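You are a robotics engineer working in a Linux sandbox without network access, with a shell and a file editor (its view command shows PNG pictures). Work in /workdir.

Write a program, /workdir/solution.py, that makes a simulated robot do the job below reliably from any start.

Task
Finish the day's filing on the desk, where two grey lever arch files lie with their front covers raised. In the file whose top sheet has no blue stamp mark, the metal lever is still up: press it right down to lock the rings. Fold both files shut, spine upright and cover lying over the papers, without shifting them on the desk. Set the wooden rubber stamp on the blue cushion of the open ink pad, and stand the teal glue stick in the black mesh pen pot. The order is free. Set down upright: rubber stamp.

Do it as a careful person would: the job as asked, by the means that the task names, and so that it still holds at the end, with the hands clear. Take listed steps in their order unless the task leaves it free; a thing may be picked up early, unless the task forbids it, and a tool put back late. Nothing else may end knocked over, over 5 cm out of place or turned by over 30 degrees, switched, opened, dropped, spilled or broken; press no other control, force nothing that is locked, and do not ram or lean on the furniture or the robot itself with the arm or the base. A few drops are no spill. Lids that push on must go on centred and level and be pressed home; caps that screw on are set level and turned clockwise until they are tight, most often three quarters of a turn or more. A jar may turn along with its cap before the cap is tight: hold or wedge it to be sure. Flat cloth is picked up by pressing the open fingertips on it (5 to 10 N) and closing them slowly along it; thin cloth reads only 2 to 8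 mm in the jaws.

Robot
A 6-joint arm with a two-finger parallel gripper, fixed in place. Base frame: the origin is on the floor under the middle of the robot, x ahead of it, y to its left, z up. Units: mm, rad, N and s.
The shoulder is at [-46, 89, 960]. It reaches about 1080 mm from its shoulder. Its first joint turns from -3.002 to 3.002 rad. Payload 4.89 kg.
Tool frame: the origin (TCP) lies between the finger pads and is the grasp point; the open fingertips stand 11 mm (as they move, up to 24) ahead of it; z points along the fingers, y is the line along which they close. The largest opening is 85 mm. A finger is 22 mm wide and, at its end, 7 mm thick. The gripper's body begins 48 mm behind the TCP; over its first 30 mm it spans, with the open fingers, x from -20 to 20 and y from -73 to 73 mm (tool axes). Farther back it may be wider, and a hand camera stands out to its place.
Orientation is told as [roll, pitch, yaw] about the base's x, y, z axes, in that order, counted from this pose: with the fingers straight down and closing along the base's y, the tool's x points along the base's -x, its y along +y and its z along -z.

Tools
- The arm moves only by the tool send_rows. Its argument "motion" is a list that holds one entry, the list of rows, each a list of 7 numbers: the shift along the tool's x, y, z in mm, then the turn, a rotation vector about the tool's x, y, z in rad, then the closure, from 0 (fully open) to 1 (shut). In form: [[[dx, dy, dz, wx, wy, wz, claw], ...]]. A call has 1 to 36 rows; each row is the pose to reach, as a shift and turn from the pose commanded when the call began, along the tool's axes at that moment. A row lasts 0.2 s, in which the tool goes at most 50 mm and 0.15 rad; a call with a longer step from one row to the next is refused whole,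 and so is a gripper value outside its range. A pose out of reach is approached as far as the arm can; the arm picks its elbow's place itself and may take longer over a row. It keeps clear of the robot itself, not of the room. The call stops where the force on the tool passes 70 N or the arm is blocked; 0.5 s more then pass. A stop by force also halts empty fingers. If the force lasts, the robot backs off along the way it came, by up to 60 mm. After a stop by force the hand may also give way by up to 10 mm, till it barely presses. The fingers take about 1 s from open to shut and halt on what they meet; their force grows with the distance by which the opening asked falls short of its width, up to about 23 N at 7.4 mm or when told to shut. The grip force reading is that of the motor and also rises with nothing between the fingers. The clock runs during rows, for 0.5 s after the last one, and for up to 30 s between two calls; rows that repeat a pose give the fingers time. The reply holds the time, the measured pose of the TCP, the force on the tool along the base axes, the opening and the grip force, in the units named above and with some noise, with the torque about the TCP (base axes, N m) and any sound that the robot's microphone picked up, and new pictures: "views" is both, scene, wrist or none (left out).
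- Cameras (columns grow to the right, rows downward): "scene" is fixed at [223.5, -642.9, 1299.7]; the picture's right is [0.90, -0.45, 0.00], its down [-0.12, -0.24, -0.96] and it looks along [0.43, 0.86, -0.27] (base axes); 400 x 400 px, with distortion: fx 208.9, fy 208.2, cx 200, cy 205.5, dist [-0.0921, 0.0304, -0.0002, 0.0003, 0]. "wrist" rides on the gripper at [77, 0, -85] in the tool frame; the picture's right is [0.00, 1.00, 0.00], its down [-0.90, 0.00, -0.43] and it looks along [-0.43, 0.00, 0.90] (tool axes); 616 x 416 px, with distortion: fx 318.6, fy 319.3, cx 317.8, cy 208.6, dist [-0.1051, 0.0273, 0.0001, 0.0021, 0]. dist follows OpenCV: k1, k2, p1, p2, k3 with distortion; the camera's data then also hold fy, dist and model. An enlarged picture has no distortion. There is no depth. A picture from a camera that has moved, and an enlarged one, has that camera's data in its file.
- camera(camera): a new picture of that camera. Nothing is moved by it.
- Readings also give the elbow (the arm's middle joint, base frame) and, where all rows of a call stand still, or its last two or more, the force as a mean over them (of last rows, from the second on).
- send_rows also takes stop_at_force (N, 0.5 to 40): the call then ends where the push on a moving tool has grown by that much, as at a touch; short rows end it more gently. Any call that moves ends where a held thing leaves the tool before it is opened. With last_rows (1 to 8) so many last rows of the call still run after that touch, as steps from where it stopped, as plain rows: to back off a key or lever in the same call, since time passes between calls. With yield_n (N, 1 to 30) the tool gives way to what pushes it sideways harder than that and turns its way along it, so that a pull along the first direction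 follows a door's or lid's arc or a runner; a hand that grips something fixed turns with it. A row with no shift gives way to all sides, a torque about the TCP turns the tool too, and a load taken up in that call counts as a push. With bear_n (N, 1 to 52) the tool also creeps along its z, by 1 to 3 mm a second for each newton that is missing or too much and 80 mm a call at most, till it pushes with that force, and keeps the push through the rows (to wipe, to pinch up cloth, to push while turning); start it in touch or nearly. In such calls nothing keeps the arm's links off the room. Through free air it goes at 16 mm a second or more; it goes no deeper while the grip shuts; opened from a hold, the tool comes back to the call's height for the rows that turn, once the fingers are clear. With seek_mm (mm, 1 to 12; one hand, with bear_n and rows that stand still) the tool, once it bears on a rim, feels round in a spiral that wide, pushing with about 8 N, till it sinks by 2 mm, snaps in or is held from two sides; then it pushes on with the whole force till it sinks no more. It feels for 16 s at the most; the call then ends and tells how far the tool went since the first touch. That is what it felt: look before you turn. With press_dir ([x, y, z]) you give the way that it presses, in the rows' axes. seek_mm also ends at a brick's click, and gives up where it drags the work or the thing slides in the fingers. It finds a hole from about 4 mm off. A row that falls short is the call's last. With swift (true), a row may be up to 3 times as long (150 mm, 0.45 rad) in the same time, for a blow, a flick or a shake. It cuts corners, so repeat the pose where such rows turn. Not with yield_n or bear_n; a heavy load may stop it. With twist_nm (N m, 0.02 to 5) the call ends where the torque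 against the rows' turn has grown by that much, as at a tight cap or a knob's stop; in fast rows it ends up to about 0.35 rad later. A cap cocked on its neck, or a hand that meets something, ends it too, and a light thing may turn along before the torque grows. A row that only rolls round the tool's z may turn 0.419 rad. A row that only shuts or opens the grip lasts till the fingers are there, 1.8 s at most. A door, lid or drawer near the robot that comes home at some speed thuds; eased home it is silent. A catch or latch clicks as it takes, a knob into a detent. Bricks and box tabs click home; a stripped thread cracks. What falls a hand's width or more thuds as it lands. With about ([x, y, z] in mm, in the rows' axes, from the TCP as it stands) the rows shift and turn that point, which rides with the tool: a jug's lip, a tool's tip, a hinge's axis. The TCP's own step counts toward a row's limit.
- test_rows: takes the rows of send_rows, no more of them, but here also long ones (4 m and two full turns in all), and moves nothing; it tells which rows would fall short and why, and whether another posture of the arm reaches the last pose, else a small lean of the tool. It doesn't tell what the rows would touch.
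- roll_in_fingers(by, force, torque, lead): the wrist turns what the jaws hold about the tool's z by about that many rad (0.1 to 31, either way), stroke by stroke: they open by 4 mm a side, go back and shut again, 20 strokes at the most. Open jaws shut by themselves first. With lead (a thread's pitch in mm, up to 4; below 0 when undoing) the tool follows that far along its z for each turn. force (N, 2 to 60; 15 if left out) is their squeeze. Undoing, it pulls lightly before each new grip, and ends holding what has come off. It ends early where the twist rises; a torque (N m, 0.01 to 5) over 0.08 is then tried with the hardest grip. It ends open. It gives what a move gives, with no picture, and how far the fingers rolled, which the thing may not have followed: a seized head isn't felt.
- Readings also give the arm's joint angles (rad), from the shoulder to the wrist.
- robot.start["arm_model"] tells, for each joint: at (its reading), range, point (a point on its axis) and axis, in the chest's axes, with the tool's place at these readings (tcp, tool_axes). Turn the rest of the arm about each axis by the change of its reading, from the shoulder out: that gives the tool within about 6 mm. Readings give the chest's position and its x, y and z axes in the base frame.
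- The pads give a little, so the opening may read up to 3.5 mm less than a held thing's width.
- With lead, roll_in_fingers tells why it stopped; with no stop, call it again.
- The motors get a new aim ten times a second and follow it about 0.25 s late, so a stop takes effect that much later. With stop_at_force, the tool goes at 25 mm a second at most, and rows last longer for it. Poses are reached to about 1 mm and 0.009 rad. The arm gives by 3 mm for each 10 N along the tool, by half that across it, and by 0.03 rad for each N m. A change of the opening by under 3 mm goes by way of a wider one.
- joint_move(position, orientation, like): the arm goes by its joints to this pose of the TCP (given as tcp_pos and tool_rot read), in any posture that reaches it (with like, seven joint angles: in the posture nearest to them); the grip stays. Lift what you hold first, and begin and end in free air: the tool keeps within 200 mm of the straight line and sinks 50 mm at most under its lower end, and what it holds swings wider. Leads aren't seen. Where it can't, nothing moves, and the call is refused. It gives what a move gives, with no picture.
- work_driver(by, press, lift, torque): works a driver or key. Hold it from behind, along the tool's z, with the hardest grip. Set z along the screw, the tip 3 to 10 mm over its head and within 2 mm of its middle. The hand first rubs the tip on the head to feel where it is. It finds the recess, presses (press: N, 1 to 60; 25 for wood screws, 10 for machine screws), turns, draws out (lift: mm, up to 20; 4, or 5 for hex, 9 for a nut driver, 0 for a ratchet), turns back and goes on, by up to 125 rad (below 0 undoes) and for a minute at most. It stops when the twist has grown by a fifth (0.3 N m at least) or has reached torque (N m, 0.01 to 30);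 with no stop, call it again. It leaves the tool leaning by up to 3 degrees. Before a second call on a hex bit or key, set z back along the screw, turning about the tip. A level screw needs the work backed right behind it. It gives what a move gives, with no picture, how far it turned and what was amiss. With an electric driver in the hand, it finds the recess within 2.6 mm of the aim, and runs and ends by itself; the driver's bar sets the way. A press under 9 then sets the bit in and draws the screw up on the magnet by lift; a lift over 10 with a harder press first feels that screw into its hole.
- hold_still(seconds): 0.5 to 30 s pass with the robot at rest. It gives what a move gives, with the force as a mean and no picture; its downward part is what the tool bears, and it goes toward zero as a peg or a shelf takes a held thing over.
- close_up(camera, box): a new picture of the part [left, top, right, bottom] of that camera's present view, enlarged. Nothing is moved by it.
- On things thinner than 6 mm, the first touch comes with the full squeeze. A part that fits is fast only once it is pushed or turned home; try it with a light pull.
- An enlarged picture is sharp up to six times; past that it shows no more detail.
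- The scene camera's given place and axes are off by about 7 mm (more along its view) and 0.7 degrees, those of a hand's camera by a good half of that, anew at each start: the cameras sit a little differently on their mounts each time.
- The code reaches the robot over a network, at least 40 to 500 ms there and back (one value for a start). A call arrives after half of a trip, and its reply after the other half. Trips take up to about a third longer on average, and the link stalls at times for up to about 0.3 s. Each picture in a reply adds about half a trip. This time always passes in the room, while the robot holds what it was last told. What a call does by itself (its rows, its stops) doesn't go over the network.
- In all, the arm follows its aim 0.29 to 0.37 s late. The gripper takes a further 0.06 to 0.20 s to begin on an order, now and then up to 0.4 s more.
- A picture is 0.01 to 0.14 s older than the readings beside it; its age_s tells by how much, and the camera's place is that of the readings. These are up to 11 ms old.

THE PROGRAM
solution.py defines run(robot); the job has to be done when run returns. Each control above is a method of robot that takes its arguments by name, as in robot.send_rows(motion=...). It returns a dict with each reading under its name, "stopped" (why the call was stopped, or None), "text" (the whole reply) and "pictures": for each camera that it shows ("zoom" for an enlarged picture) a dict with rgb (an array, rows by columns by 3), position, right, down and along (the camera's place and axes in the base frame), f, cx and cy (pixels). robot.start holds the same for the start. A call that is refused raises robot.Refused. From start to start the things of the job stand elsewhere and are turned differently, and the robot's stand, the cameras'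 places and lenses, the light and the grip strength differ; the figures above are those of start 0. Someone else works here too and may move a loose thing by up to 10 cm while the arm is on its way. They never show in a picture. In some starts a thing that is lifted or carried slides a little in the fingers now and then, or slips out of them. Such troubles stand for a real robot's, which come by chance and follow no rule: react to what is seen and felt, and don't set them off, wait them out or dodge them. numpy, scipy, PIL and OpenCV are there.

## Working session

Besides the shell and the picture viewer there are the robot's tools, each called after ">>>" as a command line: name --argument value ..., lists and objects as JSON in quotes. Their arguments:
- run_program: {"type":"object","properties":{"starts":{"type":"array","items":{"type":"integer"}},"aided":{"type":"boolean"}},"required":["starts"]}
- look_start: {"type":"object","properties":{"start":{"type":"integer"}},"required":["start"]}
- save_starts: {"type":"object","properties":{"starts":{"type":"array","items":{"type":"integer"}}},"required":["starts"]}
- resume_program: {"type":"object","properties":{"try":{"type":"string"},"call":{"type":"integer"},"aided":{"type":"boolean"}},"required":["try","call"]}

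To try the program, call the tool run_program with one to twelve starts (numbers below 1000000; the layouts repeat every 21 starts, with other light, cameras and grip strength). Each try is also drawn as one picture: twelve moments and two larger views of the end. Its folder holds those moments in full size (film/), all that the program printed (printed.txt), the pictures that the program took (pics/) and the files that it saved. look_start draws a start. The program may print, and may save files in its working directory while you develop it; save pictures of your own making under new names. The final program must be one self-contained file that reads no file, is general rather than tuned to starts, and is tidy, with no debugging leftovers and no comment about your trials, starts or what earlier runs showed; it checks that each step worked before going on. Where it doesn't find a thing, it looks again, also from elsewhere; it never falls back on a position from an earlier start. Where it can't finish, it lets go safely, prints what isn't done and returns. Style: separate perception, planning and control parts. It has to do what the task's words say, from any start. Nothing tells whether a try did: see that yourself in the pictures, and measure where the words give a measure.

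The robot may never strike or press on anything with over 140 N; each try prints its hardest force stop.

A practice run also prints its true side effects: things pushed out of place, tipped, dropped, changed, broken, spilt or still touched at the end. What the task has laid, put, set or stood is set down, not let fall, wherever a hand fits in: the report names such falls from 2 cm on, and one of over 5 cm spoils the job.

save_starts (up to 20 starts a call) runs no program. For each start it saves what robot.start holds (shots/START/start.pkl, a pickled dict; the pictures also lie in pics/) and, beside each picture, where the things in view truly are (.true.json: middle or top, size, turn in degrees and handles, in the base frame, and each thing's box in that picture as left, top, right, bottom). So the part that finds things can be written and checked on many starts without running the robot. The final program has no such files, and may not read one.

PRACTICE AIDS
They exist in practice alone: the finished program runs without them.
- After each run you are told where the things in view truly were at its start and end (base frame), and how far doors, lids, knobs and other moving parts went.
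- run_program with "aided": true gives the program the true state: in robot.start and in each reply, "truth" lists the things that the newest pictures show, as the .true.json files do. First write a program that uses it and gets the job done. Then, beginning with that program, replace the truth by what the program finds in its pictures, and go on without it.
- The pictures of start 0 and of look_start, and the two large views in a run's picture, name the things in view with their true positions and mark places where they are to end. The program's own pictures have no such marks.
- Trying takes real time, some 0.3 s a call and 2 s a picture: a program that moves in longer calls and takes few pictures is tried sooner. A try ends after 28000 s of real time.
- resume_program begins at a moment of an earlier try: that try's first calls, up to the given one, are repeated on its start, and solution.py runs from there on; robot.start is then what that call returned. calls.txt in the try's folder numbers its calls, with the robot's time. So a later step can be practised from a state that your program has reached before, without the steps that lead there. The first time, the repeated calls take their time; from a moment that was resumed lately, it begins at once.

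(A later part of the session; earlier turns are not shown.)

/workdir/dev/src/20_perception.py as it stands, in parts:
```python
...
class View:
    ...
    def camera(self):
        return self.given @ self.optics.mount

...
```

View /tmp/a.png

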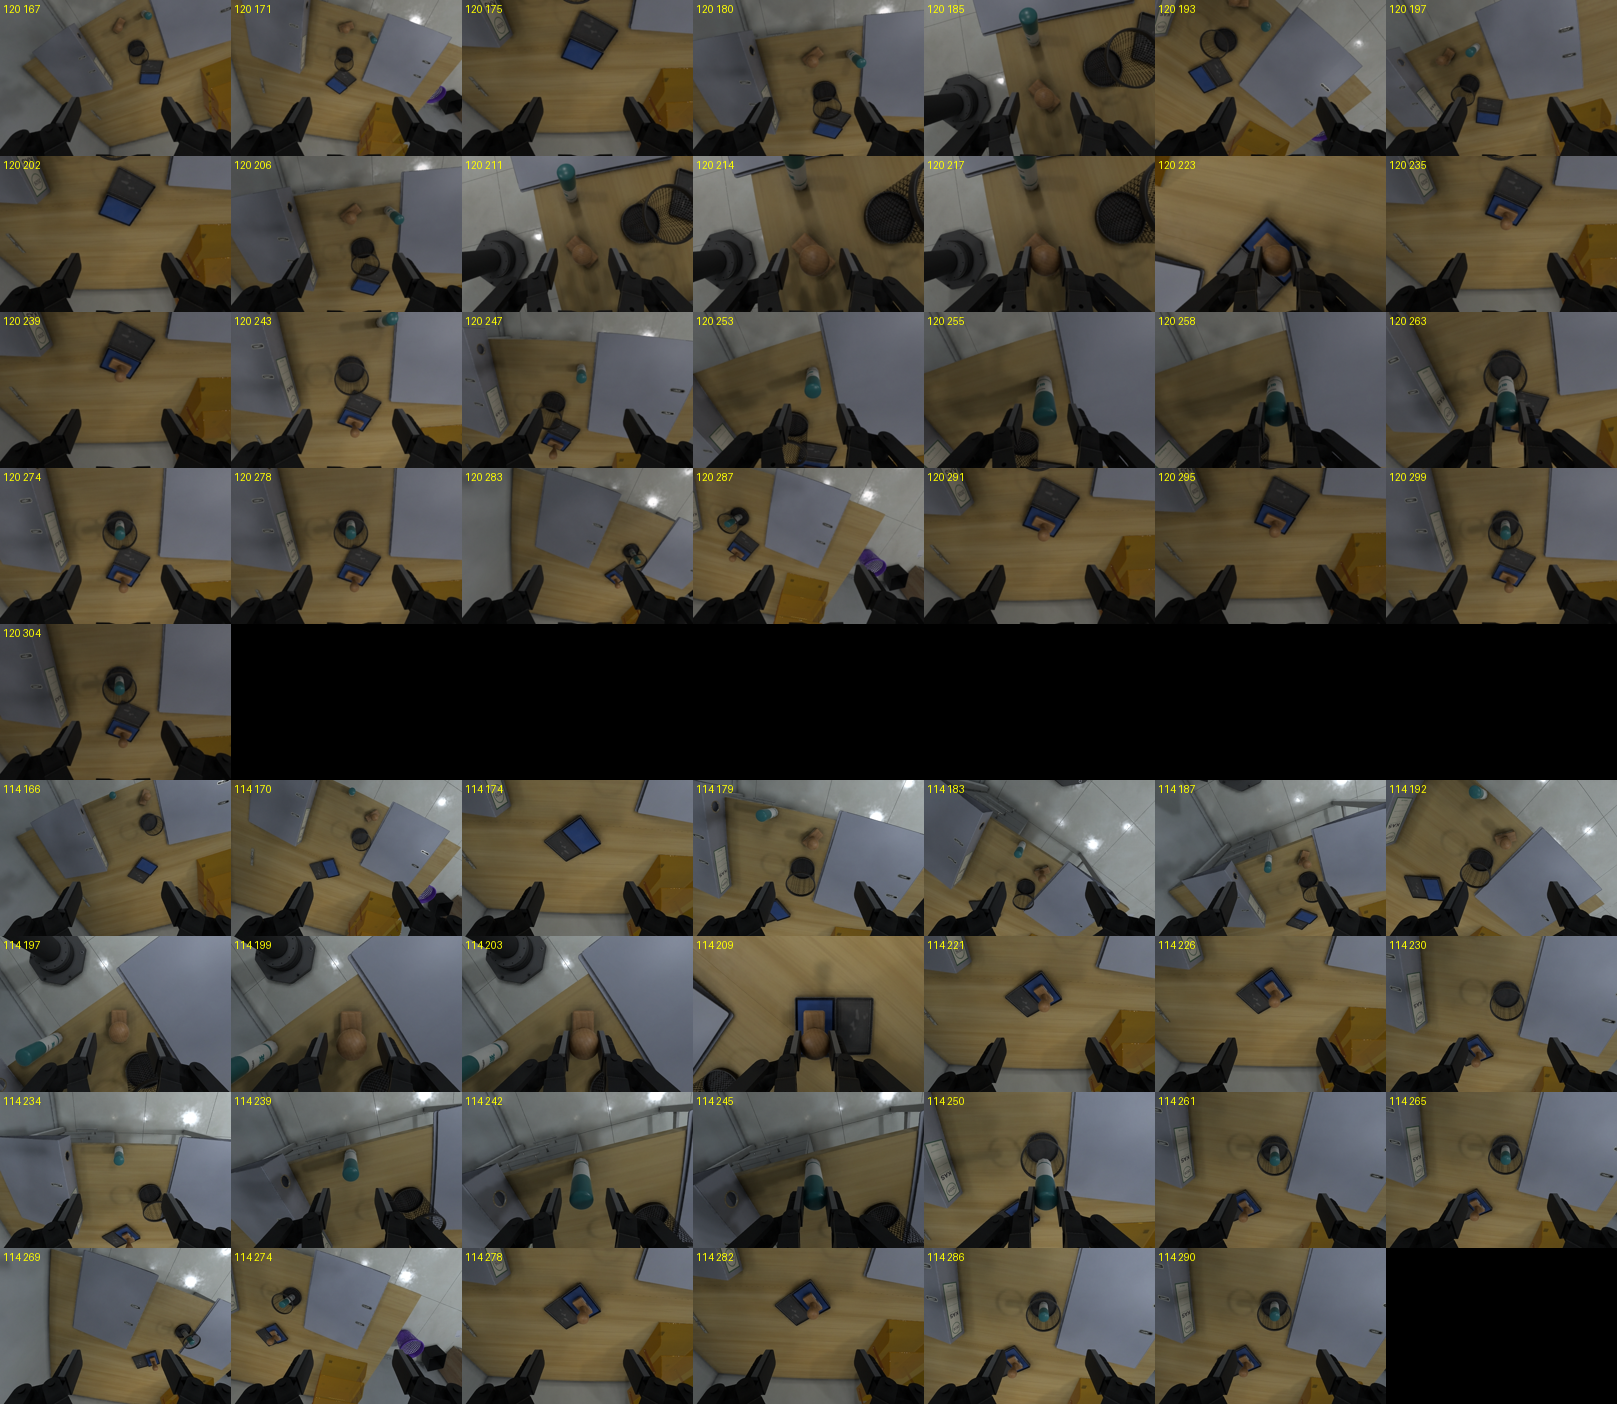

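View /tmp/b.png

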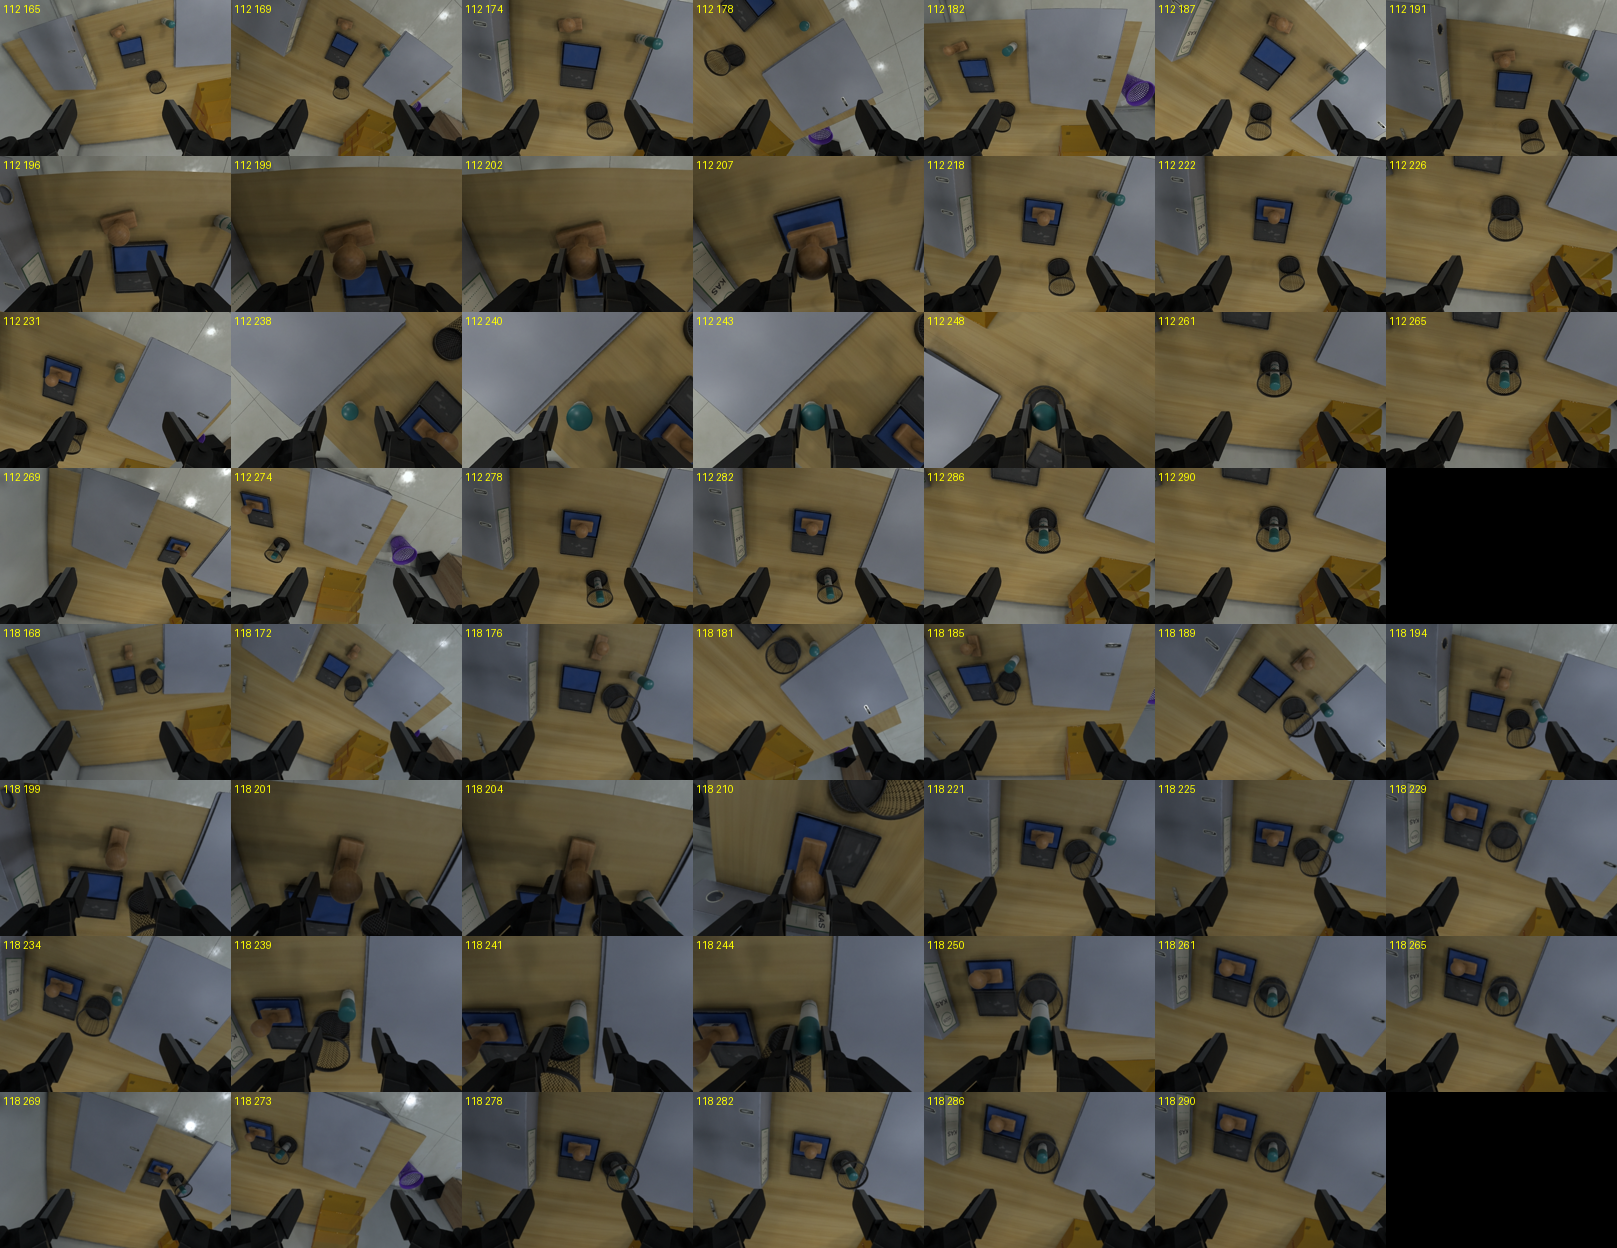

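View /tmp/c.png

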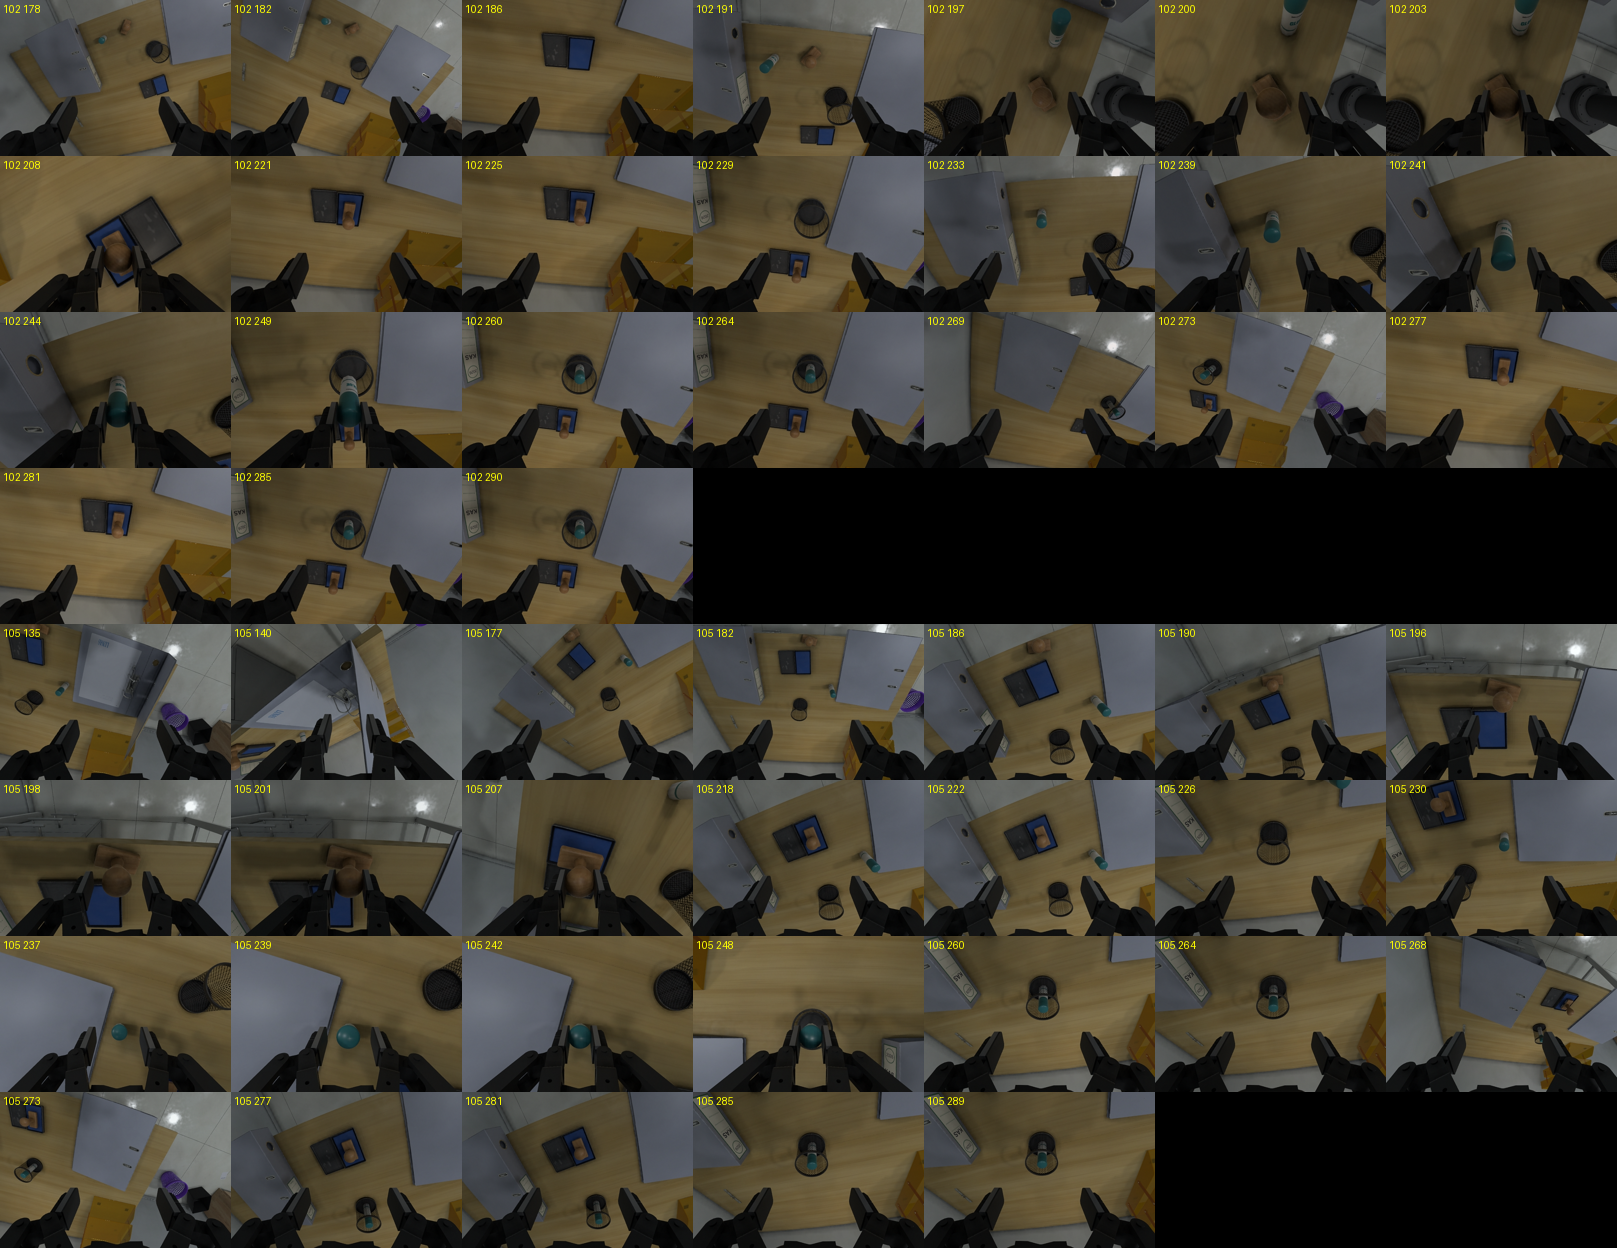

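View /tmp/d.png

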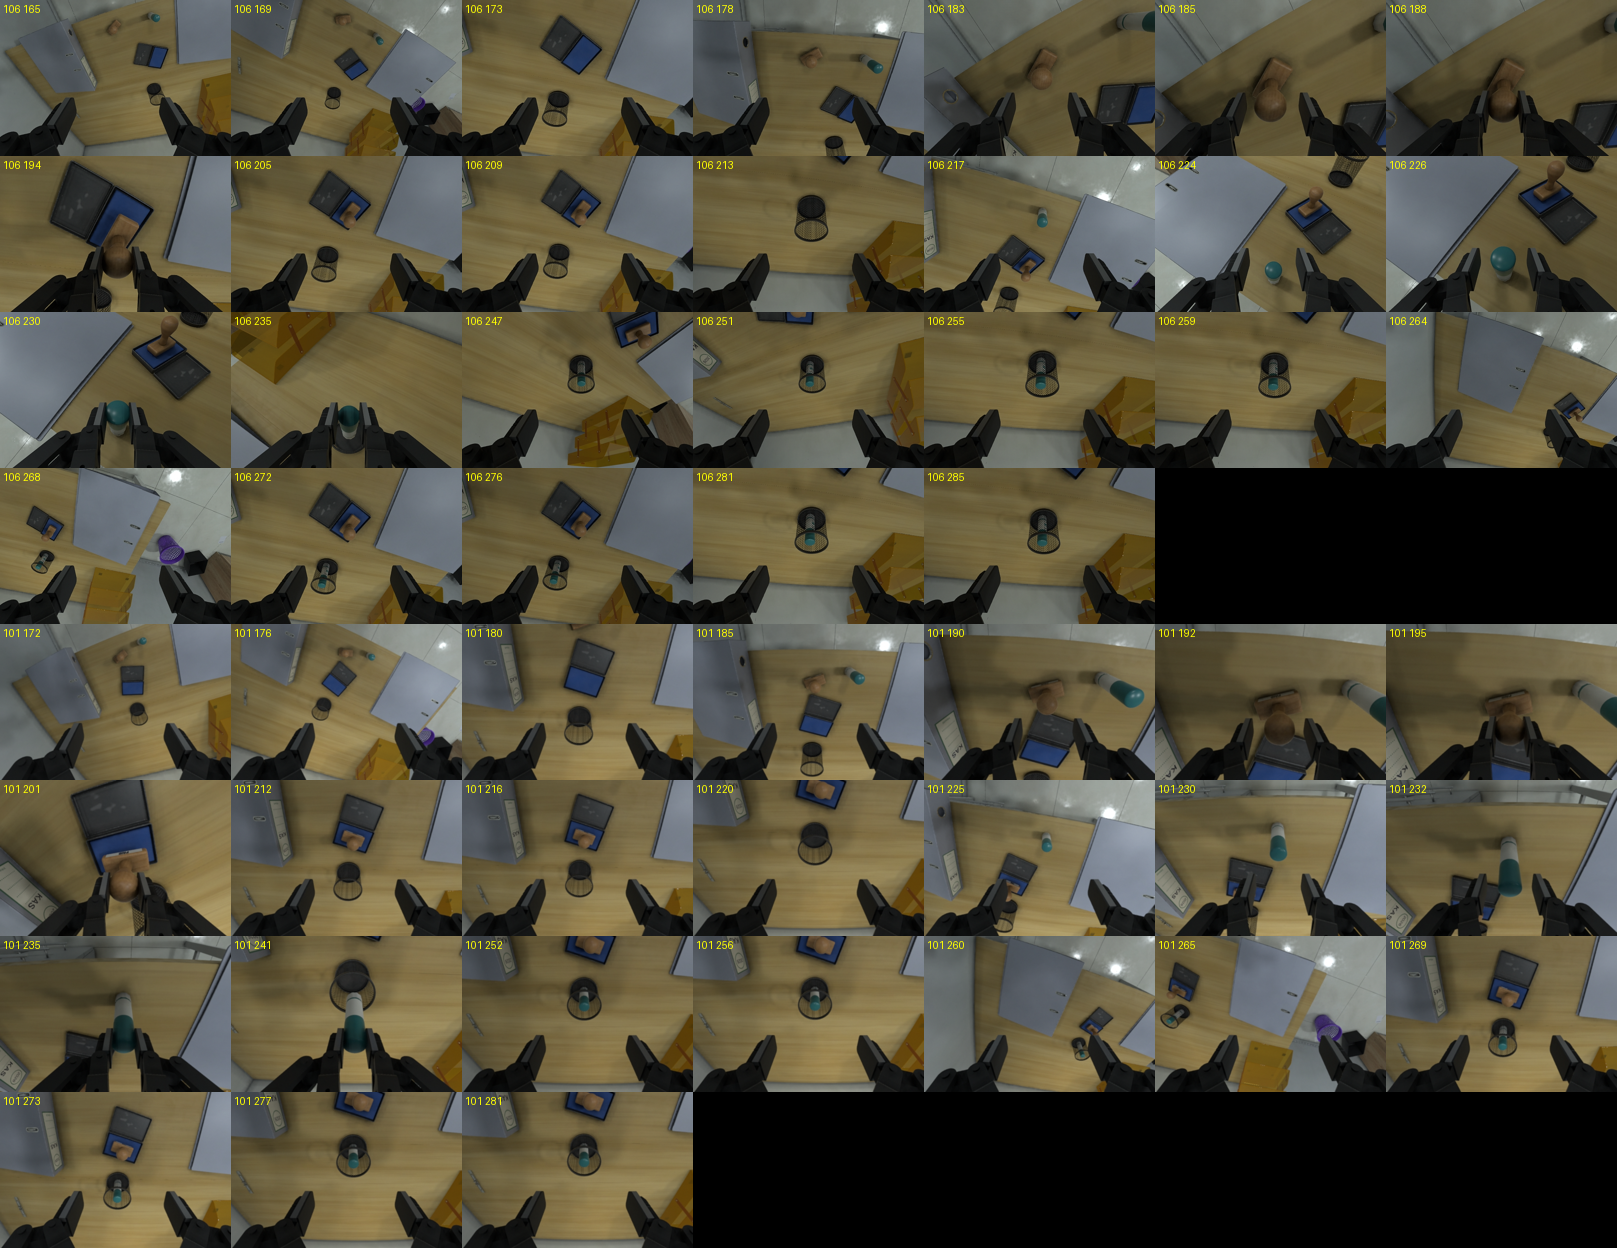

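```bash
cd /workdir; python3 - <<'E'
from PIL import Image, ImageDraw
d='runs/029_start106/pics/'
fs=['230','235','247','251','255','285']
im=Image.new('RGB',(616*3,416*2))
for i,f in enumerate(fs):
    t=Image.open(d+f+'_wrist.png').convert('RGB'); ImageDraw.Draw(t).text((3,3),f,fill=(255,255,0)); im.paste(t,(616*(i%3),416*(i//3)))
im.save('/tmp/e.png')
E
sed -n 190,222p runs/029_start106/calls.txt; echo; sed -n 188,215p runs/029_start104/calls.txt; cat dev/src/40_control.py | sed -n 1,200p
```

```text
190 292.5 s send_rows
191 293.3 s joint_move
192 293.4 s camera
193 296.7 s send_rows
194 296.8 s camera
195 297.8 s send_rows
196 299.2 s send_rows
197 299.2 s camera
198 301.0 s send_rows
199 301.1 s test_rows
200 307.6 s send_rows
201 308.4 s joint_move
202 308.4 s camera
203 309.4 s send_rows
204 314.0 s send_rows
205 316.3 s send_rows
206 317.8 s send_rows
207 319.8 s send_rows
208 319.9 s test_rows
209 325.8 s send_rows
210 330.9 s send_rows
211 331.7 s joint_move
212 331.8 s camera
213 331.9 s test_rows
214 335.0 s send_rows
215 335.8 s joint_move
216 335.9 s camera
217 336.3 s test_rows
218 338.3 s send_rows
219 339.1 s joint_move
220 339.2 s camera
221 339.4 s test_rows
222 340.4 s send_rows

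188 333.3 s send_rows
189 334.4 s joint_move
190 334.5 s camera
191 338.1 s send_rows
192 338.3 s camera
193 339.5 s send_rows
194 341.1 s send_rows
195 341.3 s camera
196 343.2 s send_rows
197 343.6 s test_rows
198 347.9 s send_rows
199 348.9 s joint_move
200 349.1 s camera
201 350.6 s send_rows
202 355.2 s send_rows
203 358.4 s send_rows
204 359.7 s send_rows
205 361.8 s send_rows
206 363.6 s send_rows
207 363.8 s test_rows
208 365.7 s send_rows
209 366.7 s joint_move
210 366.9 s camera
211 367.3 s test_rows
212 368.6 s send_rows
213 369.6 s joint_move
214 369.8 s camera
215 370.3 s test_rows
# ======================================================================================
# Control
# ======================================================================================

class Arm:
    """Moves the hand through poses in the base frame and keeps track of what it was told."""

    def __init__(self, robot):
        self.robot = robot
        self.kinematics = Kinematics(robot.start)
        self.read(robot.start)
        self.aim = self.tool
        self.asked_opening = FULL_OPENING

    def read(self, reply):
        axes = Rotation.from_euler("xyz", reply["tool_rot"]).as_matrix() @ FINGERS_DOWN
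        self.tool = pose(reply["tcp_pos"], axes)
        self.opening = reply["opening"]
        self.force = np.array(reply.get("mean force", reply["force"]))
        self.angles = reply["joint angles"]

    def rows(self, poses):
        closure = 1.0 - self.asked_opening / FULL_OPENING
        rows, last = [], np.zeros(3)
        for tool in poses:
            spin = turn_between(self.aim, tool)
            if np.linalg.norm(spin - last) > np.pi:     # keep turning the same way round
                spin -= 2 * np.pi * unit(spin)
            rows.append([*placed(inverse(self.aim), tool[:3, 3]), *spin, closure])
            last = spin
        return np.array([rows]).tolist()

    def can_follow(self, poses):
        """Whether the robot itself finds these poses in reach and clear of its own body."""
        every = int(np.ceil(len(poses) / 30))
        try:
            reply = self.robot.test_rows(motion=self.rows(poses[every - 1:-1:every] + poses[-1:]))
        except self.robot.Refused:
            return False
        return "fall short" not in reply["text"]

    def follow(self, poses, step=45.0, **options):
        """Move through the poses; tells whether the touch asked for in `options` ended it."""
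        steps = in_steps(self.aim, poses, step)
        while steps:
            count = 1
            while count < min(36, len(steps)) and gap(self.aim, steps[count])[1] < 1.8:
                count += 1
            part, steps = steps[:count], steps[count:]
            try:
                reply = self.robot.send_rows(motion=self.rows(part), **options)
            except self.robot.Refused as refusal:
                raise Trouble(str(refusal)) from refusal
            self.read(reply)
            if reply["stopped"]:
                return self.halted(reply["stopped"], part)
            self.aim = part[-1]
            if "bear_n" in options:
                self.aim = pose(self.tool[:3, 3] - 0.3 * self.force, self.aim[:3, :3])
            distance, angle = gap(self.aim, self.tool)
            if distance > 12.0 or angle > 0.06:
                self.aim = self.tool
                self.settle(self.tool)
                raise Trouble("the arm fell short of its path")
        return False

    def halted(self, reason, poses):
        """Take up the pose at which a call was stopped; only a wanted touch is no trouble."""
        if "as much as was asked" in reason:
            nearest = min(poses, key=lambda tool: gap(tool, self.tool)[0])
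            self.aim = pose(self.tool[:3, 3], nearest[:3, :3])
            return True
        self.aim = self.tool
        raise (Slipped if "left the tool" in reason else Trouble)(reason)

    def shift(self, shift, step=45.0, **options):
        return self.follow([shifted(self.aim, shift)], step, **options)

    def drag(self, shift, force):
        """Shift while bearing straight down with a force."""
        self.shift(shift, 2.0, bear_n=force, press_dir=(-UP @ self.aim[:3, :3]).tolist())

    def settle(self, tool):
        """Name a nearby pose outright, so that no error of the relative moves carries over."""
        angles = Rotation.from_matrix(tool[:3, :3] @ FINGERS_DOWN).as_euler("xyz")
        try:
            reply = self.robot.joint_move(position=tool[:3, 3].tolist(),
                                          orientation=angles.tolist(), like=list(self.angles))
        except self.robot.Refused:
            self.aim = self.tool
            return
        self.read(reply)
        self.aim = tool
        if reply["stopped"]:
            self.halted(reply["stopped"], [tool])

    def travel(self, space, plans, step=45.0, tries=25):
        """Go to the first pose of the first plan that can be followed through; returns it."""
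        for plan in itertools.islice(plans, tries):
            for route in itertools.islice(space.routes(self.aim, plan[0]), 0, 5, 2):
                if self.can_follow(route + plan[1:]):
                    self.follow(route, step)
                    self.settle(plan[0])
                    return plan
        raise NoWay("no clear way was found")

    def set_opening(self, opening):
        self.asked_opening = opening
        self.follow([self.aim])

    def rest(self, seconds=0.6):
        """Stand still for a moment; returns the mean force on the tool."""
        self.read(self.robot.hold_still(seconds=seconds))
        return self.force
```

View /tmp/e.png

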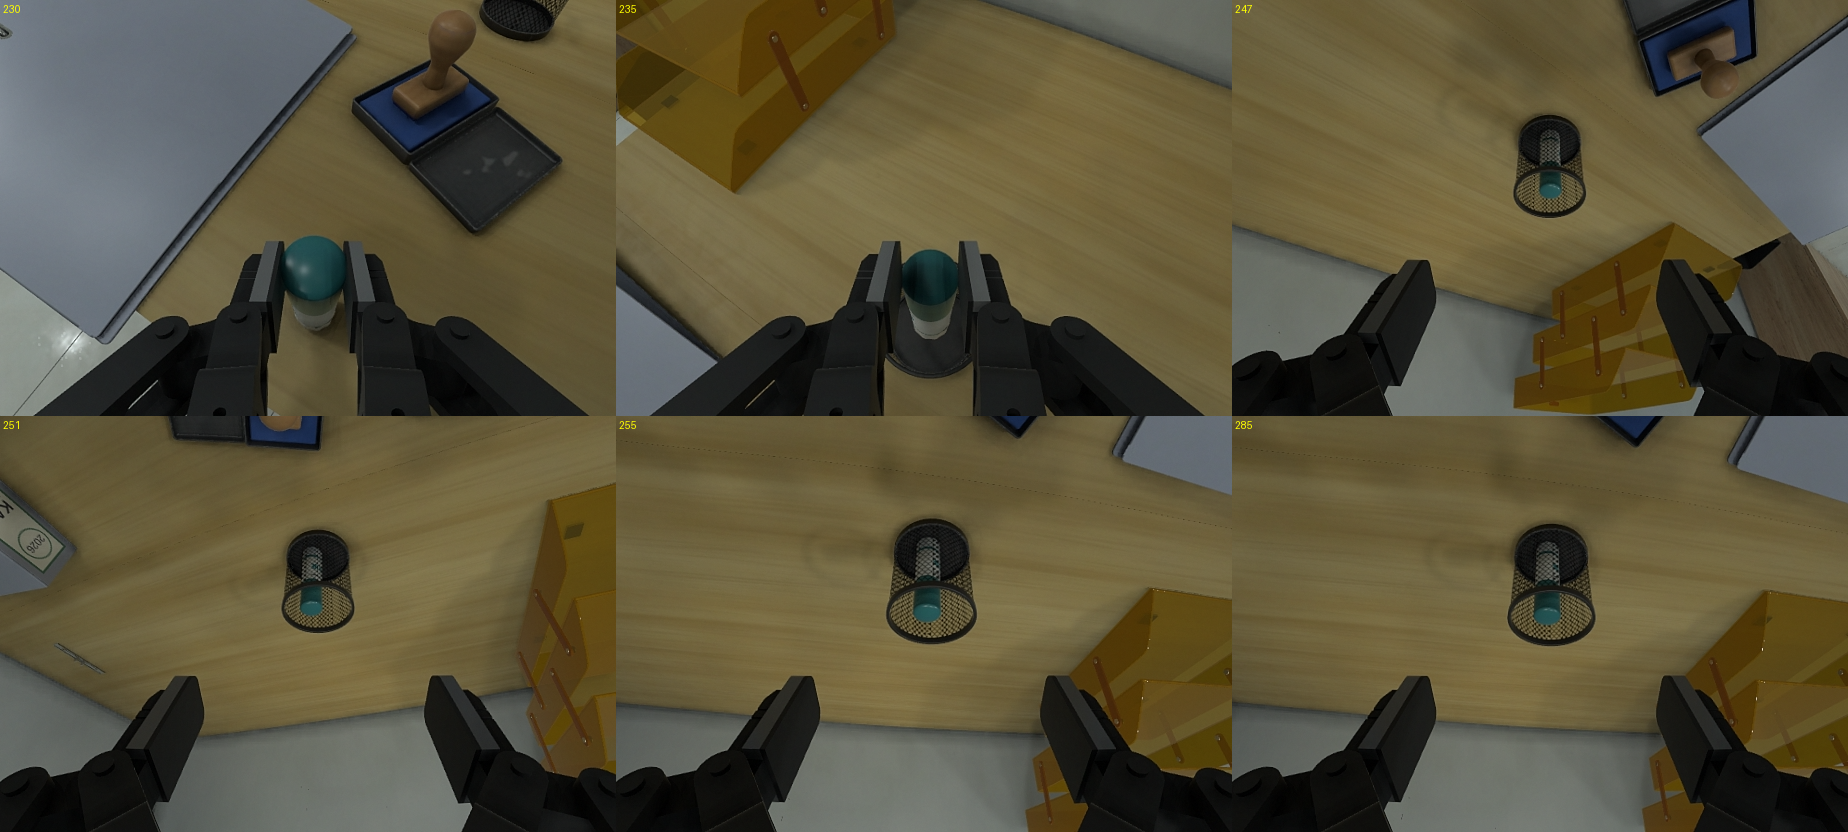

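```bash
cd /workdir; cmp solution.py dev/clean_v1.py && cat > solution.py <<'E'
def run(robot):
    print(robot.start["stopped"])
    print(robot.start["text"][:700])
E
```

```text
(no output)
```

>>> resume_program --try "029_start106" --call 205

```text
start 106: the program ran to its end; ended at 316 s after 0 calls; force stops 0; side effects: none; picture: runs/031_start106/film.png
truly, at the start (base frame, mm): voucher file lever middle [446.0, -643.0, 814.0], turned to 68.0 degrees (shut 0.0, open 68.0); voucher file spine middle [502.0, -592.0, 751.0], turned to 0.0 degrees (shut 90.0, open 0.0); bill file spine middle [1011.0, -83.0, 751.0], turned to 0.0 degrees (shut 90.0, open 0.0); rubber stamp middle [543.0, -433.0, 789.0], turned 78.0 degrees; ink pad top [794.0, -453.0, 764.0], turned 110.0 degrees; glue stick middle [653.0, -317.0, 798.0], turned 161.0 degrees; pen pot middle [904.0, -621.0, 799.0], turned -87.0 degrees; voucher file cover middle [493.0, -596.0, 887.0], turned to 108.0 degrees (shut 101.0, open 0.0)
truly, at the end (base frame, mm): voucher file spine middle [477.0, -620.0, 786.0], turned to 92.9 degrees (shut 90.0, open 0.0); rubber stamp middle [795.0, -453.0, 803.0], turned 111.0 degrees; ink pad top [794.0, -453.0, 764.0], turned 110.0 degrees; pen pot middle [903.0, -621.0, 799.0], turned -87.0 degrees; ink pad middle [760.0, -465.0, 758.0], turned 110.0 degrees; bill file cover middle [886.0, -207.0, 789.0], turned to 102.3 degrees (shut 101.0, open 0.0)
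truly, parts that move: voucher file lever turns from 0 (shut) to 68 (open) degrees: 68 at the start, -0 to 68 on the way, -0 at the end; voucher file spine turns from 90 (shut) to 0 (open) degrees: 0 at the start, 0 to 93.6 on the way, 92.9 at the end; bill file spine turns from 90 (shut) to 0 (open) degrees: 0 at the start, 0 to 90.5 on the way, 90.5 at the end; voucher file cover turns from 101 (shut) to 0 (open) degrees: 108 at the start, 99.9 to 108 on the way, 100.6 at the end; bill file cover turns from 101 (shut) to 0 (open) degrees: 108 at the start, 101.8 to 108 on the way, 102.3 at the end; bill file arches turns from 0 (shut) to 25 (open) degrees: -0 at the start, -0 to -0 on the way, -0 at the end; bill file lever turns from 0 (shut) to 68 (open) degrees: -0 at the start, -0 to -0 on the way, -0 at the end; voucher file arches turns from 0 (shut) to 25 (open) degrees: 24 at the start, -0 to 24 on the way, -0 at the end
stopped in row 6: the held thing left the tool; the commanded pose is now the measured one
t: 316.3
tcp_pos: [890.5, -618.2, 961.2]
tool_rot: [0.003, 0.92, 2.887]
force: [0.8, -0.9, 0.4]
wrist_torque: [-0.02, -0.01, 0.03]
opening: 0.2
grasp_force: 18.6
joint angles: [-0.88, 1.204, 0.0, 0.567, 2.588, 1.089, 2.73]
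elbow: [317.7, -301.7, 1112.3]
joints allow a turn about the tool's z of: [0.175, -5.76]
chest position: [-0.1, -0.2, 959.9]
chest axes: [[1.0, 0.0, 0.0], [0.0, 1.0, 0.0], [0.0, 0.0, 1.0]]
stopped in row 6: the held thing left the tool; the commanded pose is now the measured one
```

>>> resume_program --try "029_start103" --call 197

```text
start 103: the program ran to its end; ended at 356 s after 0 calls; force stops 0; side effects: none; picture: runs/032_start103/film.png
truly, at the start (base frame, mm): voucher file spine middle [628.0, 467.0, 751.0], turned to 0.0 degrees (shut 90.0, open 0.0); bill file spine middle [126.0, 968.0, 751.0], turned to 0.0 degrees (shut 90.0, open 0.0); rubber stamp middle [386.0, 536.0, 789.0], turned 119.0 degrees; ink pad top [589.0, 604.0, 764.0], turned 46.0 degrees; glue stick middle [448.0, 484.0, 798.0], turned -50.0 degrees; pen pot middle [636.0, 819.0, 799.0], turned 92.0 degrees
truly, at the end (base frame, mm): voucher file spine middle [655.0, 443.0, 787.0], turned to 91.0 degrees (shut 90.0, open 0.0); rubber stamp middle [589.0, 604.0, 803.0], turned 44.0 degrees; ink pad top [589.0, 604.0, 764.0], turned 46.0 degrees; glue stick middle [464.0, 620.0, 768.0], turned 75.0 degrees; pen pot middle [636.0, 819.0, 799.0], turned 92.0 degrees; ink pad middle [563.0, 629.0, 758.0], turned 46.0 degrees; voucher file arches middle [670.0, 423.0, 787.0], turned to -0.0 degrees (shut 0.0, open 25.0); voucher file cover middle [751.0, 341.0, 788.0], turned to 102.5 degrees (shut 101.0, open 0.0); voucher file middle [752.0, 340.0, 776.0], turned -45.0 degrees; cash voucher middle [750.0, 344.0, 753.0], its own corners [[578.0, 310.0, 753.0], [723.0, 158.0, 753.0], [937.0, 364.0, 753.0], [792.0, 515.0, 753.0]], 100% lying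 open; cash voucher middle [755.0, 345.0, 754.0], its own corners [[583.0, 310.0, 753.0], [728.0, 159.0, 753.0], [942.0, 365.0, 753.0], [796.0, 517.0, 753.0]], 100% lying open; bill file cover middle [250.0, 840.0, 789.0], turned to 100.5 degrees (shut 101.0, open 0.0)
truly, parts that move: voucher file spine turns from 90 (shut) to 0 (open) degrees: 0 at the start, 0 to 91 on the way, 91 at the end; bill file spine turns from 90 (shut) to 0 (open) degrees: 0 at the start, 0 to 92.3 on the way, 92.2 at the end; bill file cover turns from 101 (shut) to 0 (open) degrees: 108 at the start, 100.5 to 108 on the way, 100.5 at the end; bill file arches turns from 0 (shut) to 25 (open) degrees: -0 at the start, -0 to -0 on the way, -0 at the end; bill file lever turns from 0 (shut) to 68 (open) degrees: -0 at the start, -0 to -0 on the way, -0 at the end; voucher file cover turns from 101 (shut) to 0 (open) degrees: 108 at the start, 102.2 to 108 on the way, 102.5 at the end; voucher file arches turns from 0 (shut) to 25 (open) degrees: 24 at the start, -0 to 24 on the way, -0 at the end; top desk pedestal drawer slides from 0 (shut) to 455 (open) mm: 0 at the start, 0 to 0 on the way, 0 at the end
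stopped in row 16: the held thing left the tool; the commanded pose is now the measured one
t: 355.4
tcp_pos: [558.3, 612.1, 1004.8]
tool_rot: [-0.004, 0.642, -1.997]
force: [0.5, 0.7, -0.2]
wrist_torque: [0.08, -0.05, 0.0]
opening: 0.0
grasp_force: 26.1
joint angles: [0.621, 0.51, 0.0, 1.557, 2.641, 1.264, 2.709]
elbow: [224.6, 125.5, 1330.6]
joints allow a turn about the tool's z of: [0.349, -5.76]
chest position: [0.3, 0.5, 960.0]
chest axes: [[1.0, 0.0, -0.0002], [0.0, 1.0, -0.0003], [0.0002, 0.0003, 1.0]]
heard: thud
stopped in row 16: the held thing left the tool; the commanded pose is now the measured one
```

```bash
cd /workdir; cp dev/clean_v1.py solution.py; md5sum solution.py; for d in $(ls -d runs/* | tail -2); do echo $d; cat $d/printed.txt; done
```

```text
a05c4690743f8996c15cbfbeec5aa96a  solution.py
runs/031_start106
stopped in row 6: the held thing left the tool; the commanded pose is now the measured one
t: 316.3
tcp_pos: [890.5, -618.2, 961.2]
tool_rot: [0.003, 0.92, 2.887]
force: [0.8, -0.9, 0.4]
wrist_torque: [-0.02, -0.01, 0.03]
opening: 0.2
grasp_force: 18.6
joint angles: [-0.88, 1.204, 0.0, 0.567, 2.588, 1.089, 2.73]
elbow: [317.7, -301.7, 1112.3]
joints allow a turn about the tool's z of: [0.175, -5.76]
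chest position: [-0.1, -0.2, 959.9]
chest axes: [[1.0, 0.0, 0.0], [0.0, 1.0, 0.0], [0.0, 0.0, 1.0]]
stopped in row 6: the held thing left the tool; the commanded pose is now the measured one
runs/032_start103
stopped in row 16: the held thing left the tool; the commanded pose is now the measured one
t: 355.4
tcp_pos: [558.3, 612.1, 1004.8]
tool_rot: [-0.004, 0.642, -1.997]
force: [0.5, 0.7, -0.2]
wrist_torque: [0.08, -0.05, 0.0]
opening: 0.0
grasp_force: 26.1
joint angles: [0.621, 0.51, 0.0, 1.557, 2.641, 1.264, 2.709]
elbow: [224.6, 125.5, 1330.6]
joints allow a turn about the tool's z of: [0.349, -5.76]
chest position: [0.3, 0.5, 960.0]
chest axes: [[1.0, 0.0, -0.0002], [0.0, 1.0, -0.0003], [0.0002, 0.0003, 1.0]]
heard: thud
stopped in row 16: the held thing left the tool; the commanded pose is now the measured one
```

```bash
cd /workdir; cat > dev/peek.py <<'E'
def run(robot):
    print(robot.start["stopped"])
    print(robot.start["text"][:330])
    robot.camera(camera="wrist")
E
cp dev/peek.py solution.py
```

```text
(no output)
```

>>> resume_program --try "029_start106" --call 204

```text
start 106: the program ran to its end; ended at 314 s after 1 calls; force stops 0; side effects: glue stick is still touched; picture: runs/033_start106/film.png
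truly, at the start (base frame, mm): voucher file lever middle [446.0, -643.0, 814.0], turned to 68.0 degrees (shut 0.0, open 68.0); voucher file spine middle [502.0, -592.0, 751.0], turned to 0.0 degrees (shut 90.0, open 0.0); bill file spine middle [1011.0, -83.0, 751.0], turned to 0.0 degrees (shut 90.0, open 0.0); rubber stamp middle [543.0, -433.0, 789.0], turned 78.0 degrees; ink pad top [794.0, -453.0, 764.0], turned 110.0 degrees; glue stick middle [653.0, -317.0, 798.0], turned 161.0 degrees; pen pot middle [904.0, -621.0, 799.0], turned -87.0 degrees; voucher file cover middle [493.0, -596.0, 887.0], turned to 108.0 degrees (shut 101.0, open 0.0)
truly, at the end (base frame, mm): voucher file spine middle [477.0, -620.0, 786.0], turned to 92.9 degrees (shut 90.0, open 0.0); glue stick middle [902.0, -621.0, 803.0], turned 165.0 degrees; pen pot middle [904.0, -621.0, 799.0], turned -87.0 degrees; ink pad middle [760.0, -465.0, 758.0], turned 110.0 degrees; bill file cover middle [886.0, -207.0, 789.0], turned to 102.3 degrees (shut 101.0, open 0.0); bill file middle [885.0, -208.0, 776.0], turned -135.0 degrees; voucher file arches middle [458.0, -634.0, 787.0], turned to -0.0 degrees (shut 0.0, open 25.0); lower front tray link middle [1298.0, -437.0, 825.0], turned to 0.0 degrees (shut 0.0, open 39.0)
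truly, parts that move: voucher file lever turns from 0 (shut) to 68 (open) degrees: 68 at the start, -0 to 68 on the way, -0 at the end; voucher file spine turns from 90 (shut) to 0 (open) degrees: 0 at the start, 0 to 93.6 on the way, 92.9 at the end; bill file spine turns from 90 (shut) to 0 (open) degrees: 0 at the start, 0 to 90.5 on the way, 90.5 at the end; voucher file cover turns from 101 (shut) to 0 (open) degrees: 108 at the start, 99.9 to 108 on the way, 100.6 at the end; bill file cover turns from 101 (shut) to 0 (open) degrees: 108 at the start, 101.8 to 108 on the way, 102.3 at the end; bill file arches turns from 0 (shut) to 25 (open) degrees: -0 at the start, -0 to -0 on the way, -0 at the end; bill file lever turns from 0 (shut) to 68 (open) degrees: -0 at the start, -0 to -0 on the way, -0 at the end; voucher file arches turns from 0 (shut) to 25 (open) degrees: 24 at the start, -0 to 24 on the way, -0 at the end
stopped in row 19: the force on the tool changed by as much as was asked; the commanded pose now lies on the row's line, as far along as the tool got
t: 314.0
tcp_pos: [890.5, -618.4, 872.0]
tool_rot: [0.003, 0.92, 2.887]
force: [0.7, -1.1, 0.7]
wrist_torque: [-0.05, -0.01, 0.02]
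opening: 24.6
grasp_force: 22.8
joint angles: [-0.88, 1.304, 0.0, 0.595, 2.719, 1.089, 2.73]
elbow: [326.7, -311.7, 1071.3]
joints allow a turn about the tool's z of: [0.175, -5.76]
chest position: [
```

```bash
cd /workdir; cp dev/clean_v1.py solution.py; md5sum solution.py; d=$(ls -d runs/* | tail -1); ls $d/pics; grep -n "^class \|^def \|    def " dev/src/20_perception.py | head -120
```

```text
a05c4690743f8996c15cbfbeec5aa96a  solution.py
240_wrist.json
240_wrist.png
5:def ramp(values, zero, one):
9:def tints(rgb):
16:def desk_tint(rgb):
26:class Optics:
32:class View:
35:    def __init__(self, picture, optics, tool, opening):
47:    def camera(self):
50:    def project(self, points, camera=None):
60:    def at(self, image, pixels):
64:    def evidence(self, colour, points):
68:    def hide(self, points):
73:    def without(self, hulls):
80:    def hide_hand(self, opening):
89:    def sort_colours(self, rgb):
120:def desk_map(views, yaw):
133:def desk_direction(views):
148:class File:
153:    def boards(self):
160:    def raised(self):
163:    def overhang(self):
167:    def changed(self, change):
171:    def hides(self, eye, points):
182:    def outline(self, eye):
198:def spot_files(views, yaw):
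202:    def mean(x, y):
217:def find_edges(view, points, directions, reach):
237:def fit_files(views, files, others=(), calibrate=False):
247:    def unpack(values):
252:    def match(fitted, reach):
267:    def misses(values, matches, scale):
283:def ink_area(views, file):
297:class Desk:
305:def measure_desk(views, yaw):
322:def lathe(*profile):
328:def hoop(inner, outer, low, high):
334:def lying(axis, angle, points):
341:class Kind:
355:    def colour(self):
359:    def points(self):
363:    def middle(self):
367:    def rests(self):
370:    def travel(self, first, second):
391:def overlap(kind, frame, view):
415:class Sighting:
422:def fit_shape(kind, views, frame_of, steps):
427:    def counts(values):
441:def refit(kind, views, frame):
446:    def frame_of(values):
452:def fit_freely(kind, views, frame):
456:    def frame_of(values):
463:def search(kind, views, places):
489:def with_lid_ahead(views, pad):
496:def fit_in_hand(kind, view, grip):
500:    def frame_of(values):
508:class Load:
511:    def __init__(self, kind, grip):
517:    def update(self, view):
540:class Scene:
548:    def places(self, kind):
566:    def cleared(self, kind, views):
575:    def find(self, kind, views, near=None):
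588:    def confirm(self, kind, view):
602:    def doubt(self, kind):
606:    def is_home(self, kind):
```

```bash
cd /workdir; cat dev/src/10_head.py
```

```text
"""Finish the filing: lock the open lever, fold both files shut, put stamp and glue stick away.

The parts, in order: measures and geometry, perception, planning, control, the job.
Lengths are in mm, angles in rad unless a name says otherwise; poses are 4 x 4 matrices.
"""
import contextlib
import copy
import itertools
from dataclasses import dataclass, field

import cv2
import numpy as np
from scipy.ndimage import binary_fill_holes, gaussian_filter1d, map_coordinates, uniform_filter
from scipy.optimize import least_squares, minimize
from scipy.spatial.transform import Rotation

# ======================================================================================
# Measures
# ======================================================================================

DESK_HEIGHT = 750.0

# A file's frame lies in the middle of the fold between back board and spine: x runs along
# the fold away from the robot, y from the papers to the spine, z up.
FILE_HALF = 175.0                   # half of the fold's length
BOARD = 281.0                       # width of the back board
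COVER = 281.0                       # width of the front cover
SPINE = 70.0
CARD = 2.5                          # thickness of the boards
COVER_STOP = np.radians(108)        # angle at which the cover rests against the spine
RING_REST = np.radians(70.5)        # spine angle at which the cover comes to lie on the rings
SHUT = np.radians([93.0, 100.0])    # spine and cover angles of a shut file
SHUT_HEIGHT = 41.0                  # of a shut cover, 130 mm from the spine
ON_RINGS = 63.0                     # a cover that is higher there still lies on the rings
LEVER_PIVOT = np.array([19.0, -48.5, 17.0])
LEVER_LENGTH = 97.0
LEVER_UP = np.radians(68)

CUSHION_TOP = 14.0
POT_RADIUS = 40.0
POT_HEIGHT = 98.0
POT_FLOOR = 4.0
TRAY_HEIGHT = 330.0

FULL_OPENING = 85.0
RELEASE = 7.0                       # how much wider than a thing the fingers open to let it go
FINGER_HALF_WIDTH = 11.0
FINGER_THICKNESS = 7.0
FINGERS_DOWN = np.diag([-1.0, 1.0, -1.0])
CAMERA_PLACE = np.array([77.0, 0.0, -85.0])
CAMERA_AXES = np.array([[0.0, -0.902, -0.432], [1.0, 0.0, 0.0], [0.0, -0.432, 0.902]])
UP = np.array([0.0, 0.0, 1.0])


class Trouble(Exception):
    """A step did not go as planned."""


class NoWay(Trouble):
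    """The arm cannot get where it is wanted."""


class Slipped(Trouble):
    """The held thing has left the fingers."""


# ======================================================================================
# Geometry
# ======================================================================================

def unit(vector):
    vector = np.asarray(vector, float)
    return vector / np.linalg.norm(vector)


def heading(angle):
    return np.array([np.cos(angle), np.sin(angle), 0.0])


def bearing(vector):
    return float(np.arctan2(vector[1], vector[0]))


def turn(vector):
    """Rotation matrix of a rotation vector."""
    return cv2.Rodrigues(np.asarray(vector, float))[0]


def turn_between(first, second):
    """Rotation vector from one pose to another, in the axes of the first."""
    return Rotation.from_matrix(first[:3, :3].T @ second[:3, :3]).as_rotvec()


def axes_from(z, x_hint):
    z = unit(z)
    x = unit(x_hint - z * (z @ x_hint))
    return np.column_stack([x, np.cross(z, x), z])


def pose(position, axes=np.eye(3)):
    matrix = np.eye(4)
    matrix[:3, :3], matrix[:3, 3] = axes, position
    return matrix


def level_pose(x, y, z, yaw):
    return pose([x, y, z], turn(yaw * UP))


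def pose_with(point, at, axes):
    """The pose with these axes whose own `point` lies at `at`."""
    return pose(np.asarray(at, float) - axes @ np.asarray(point, float), axes)


def inverse(matrix):
    return pose(-matrix[:3, :3].T @ matrix[:3, 3], matrix[:3, :3].T)


def placed(matrix, points):
    return np.asarray(points, float) @ matrix[:3, :3].T + matrix[:3, 3]


def shifted(matrix, shift):
    return pose(matrix[:3, 3] + shift, matrix[:3, :3])


def corners(low, high):
    return np.array(list(itertools.product(*zip(low, high))), float)


def grid(low, high, step):
    """Points of a level grid at height 0, as an array of rows by columns by 3."""
    ticks = [np.arange(first, last + step / 2, step) for first, last in zip(low, high)]
    return np.stack(np.meshgrid(*ticks, [0.0], indexing="ij"), axis=-1)[:, :, 0]


def gap(first, second):
    """Distance and angle between two poses."""
    return (np.linalg.norm(first[:3, 3] - second[:3, 3]),
            np.linalg.norm(turn_between(first, second)))


def in_steps(start, poses, step, angle_step=0.11):
    """Straight stretches from `start` through `poses`, cut into short steps."""
    steps = []
    for end in poses:
        shift, spin = end[:3, 3] - start[:3, 3], turn_between(start, end)
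        count = int(np.ceil(max(1.0, np.linalg.norm(shift) / step,
                                np.linalg.norm(spin) / angle_step)))
        steps += [pose(start[:3, 3] + shift * part, start[:3, :3] @ turn(spin * part))
                  for part in np.arange(1, count + 1) / count]
        start = end
    return steps


def tip_length(opening):
    """How far the fingertips stand ahead of the TCP."""
    return 24.0 - 13.0 * (opening / FULL_OPENING) ** 2.3


def cover_frame(spine_angle, cover_angle=COVER_STOP):
    """The cover in its file's frame: y from its fold to its free edge, z to its inside."""
    return pose(SPINE * np.array([0.0, np.cos(spine_angle), np.sin(spine_angle)]),
                turn([spine_angle + cover_angle, 0.0, 0.0]))


def lever_end(angle, radius=LEVER_LENGTH):
    return LEVER_PIVOT + radius * np.array([-np.cos(angle), 0.0, np.sin(angle)])
```

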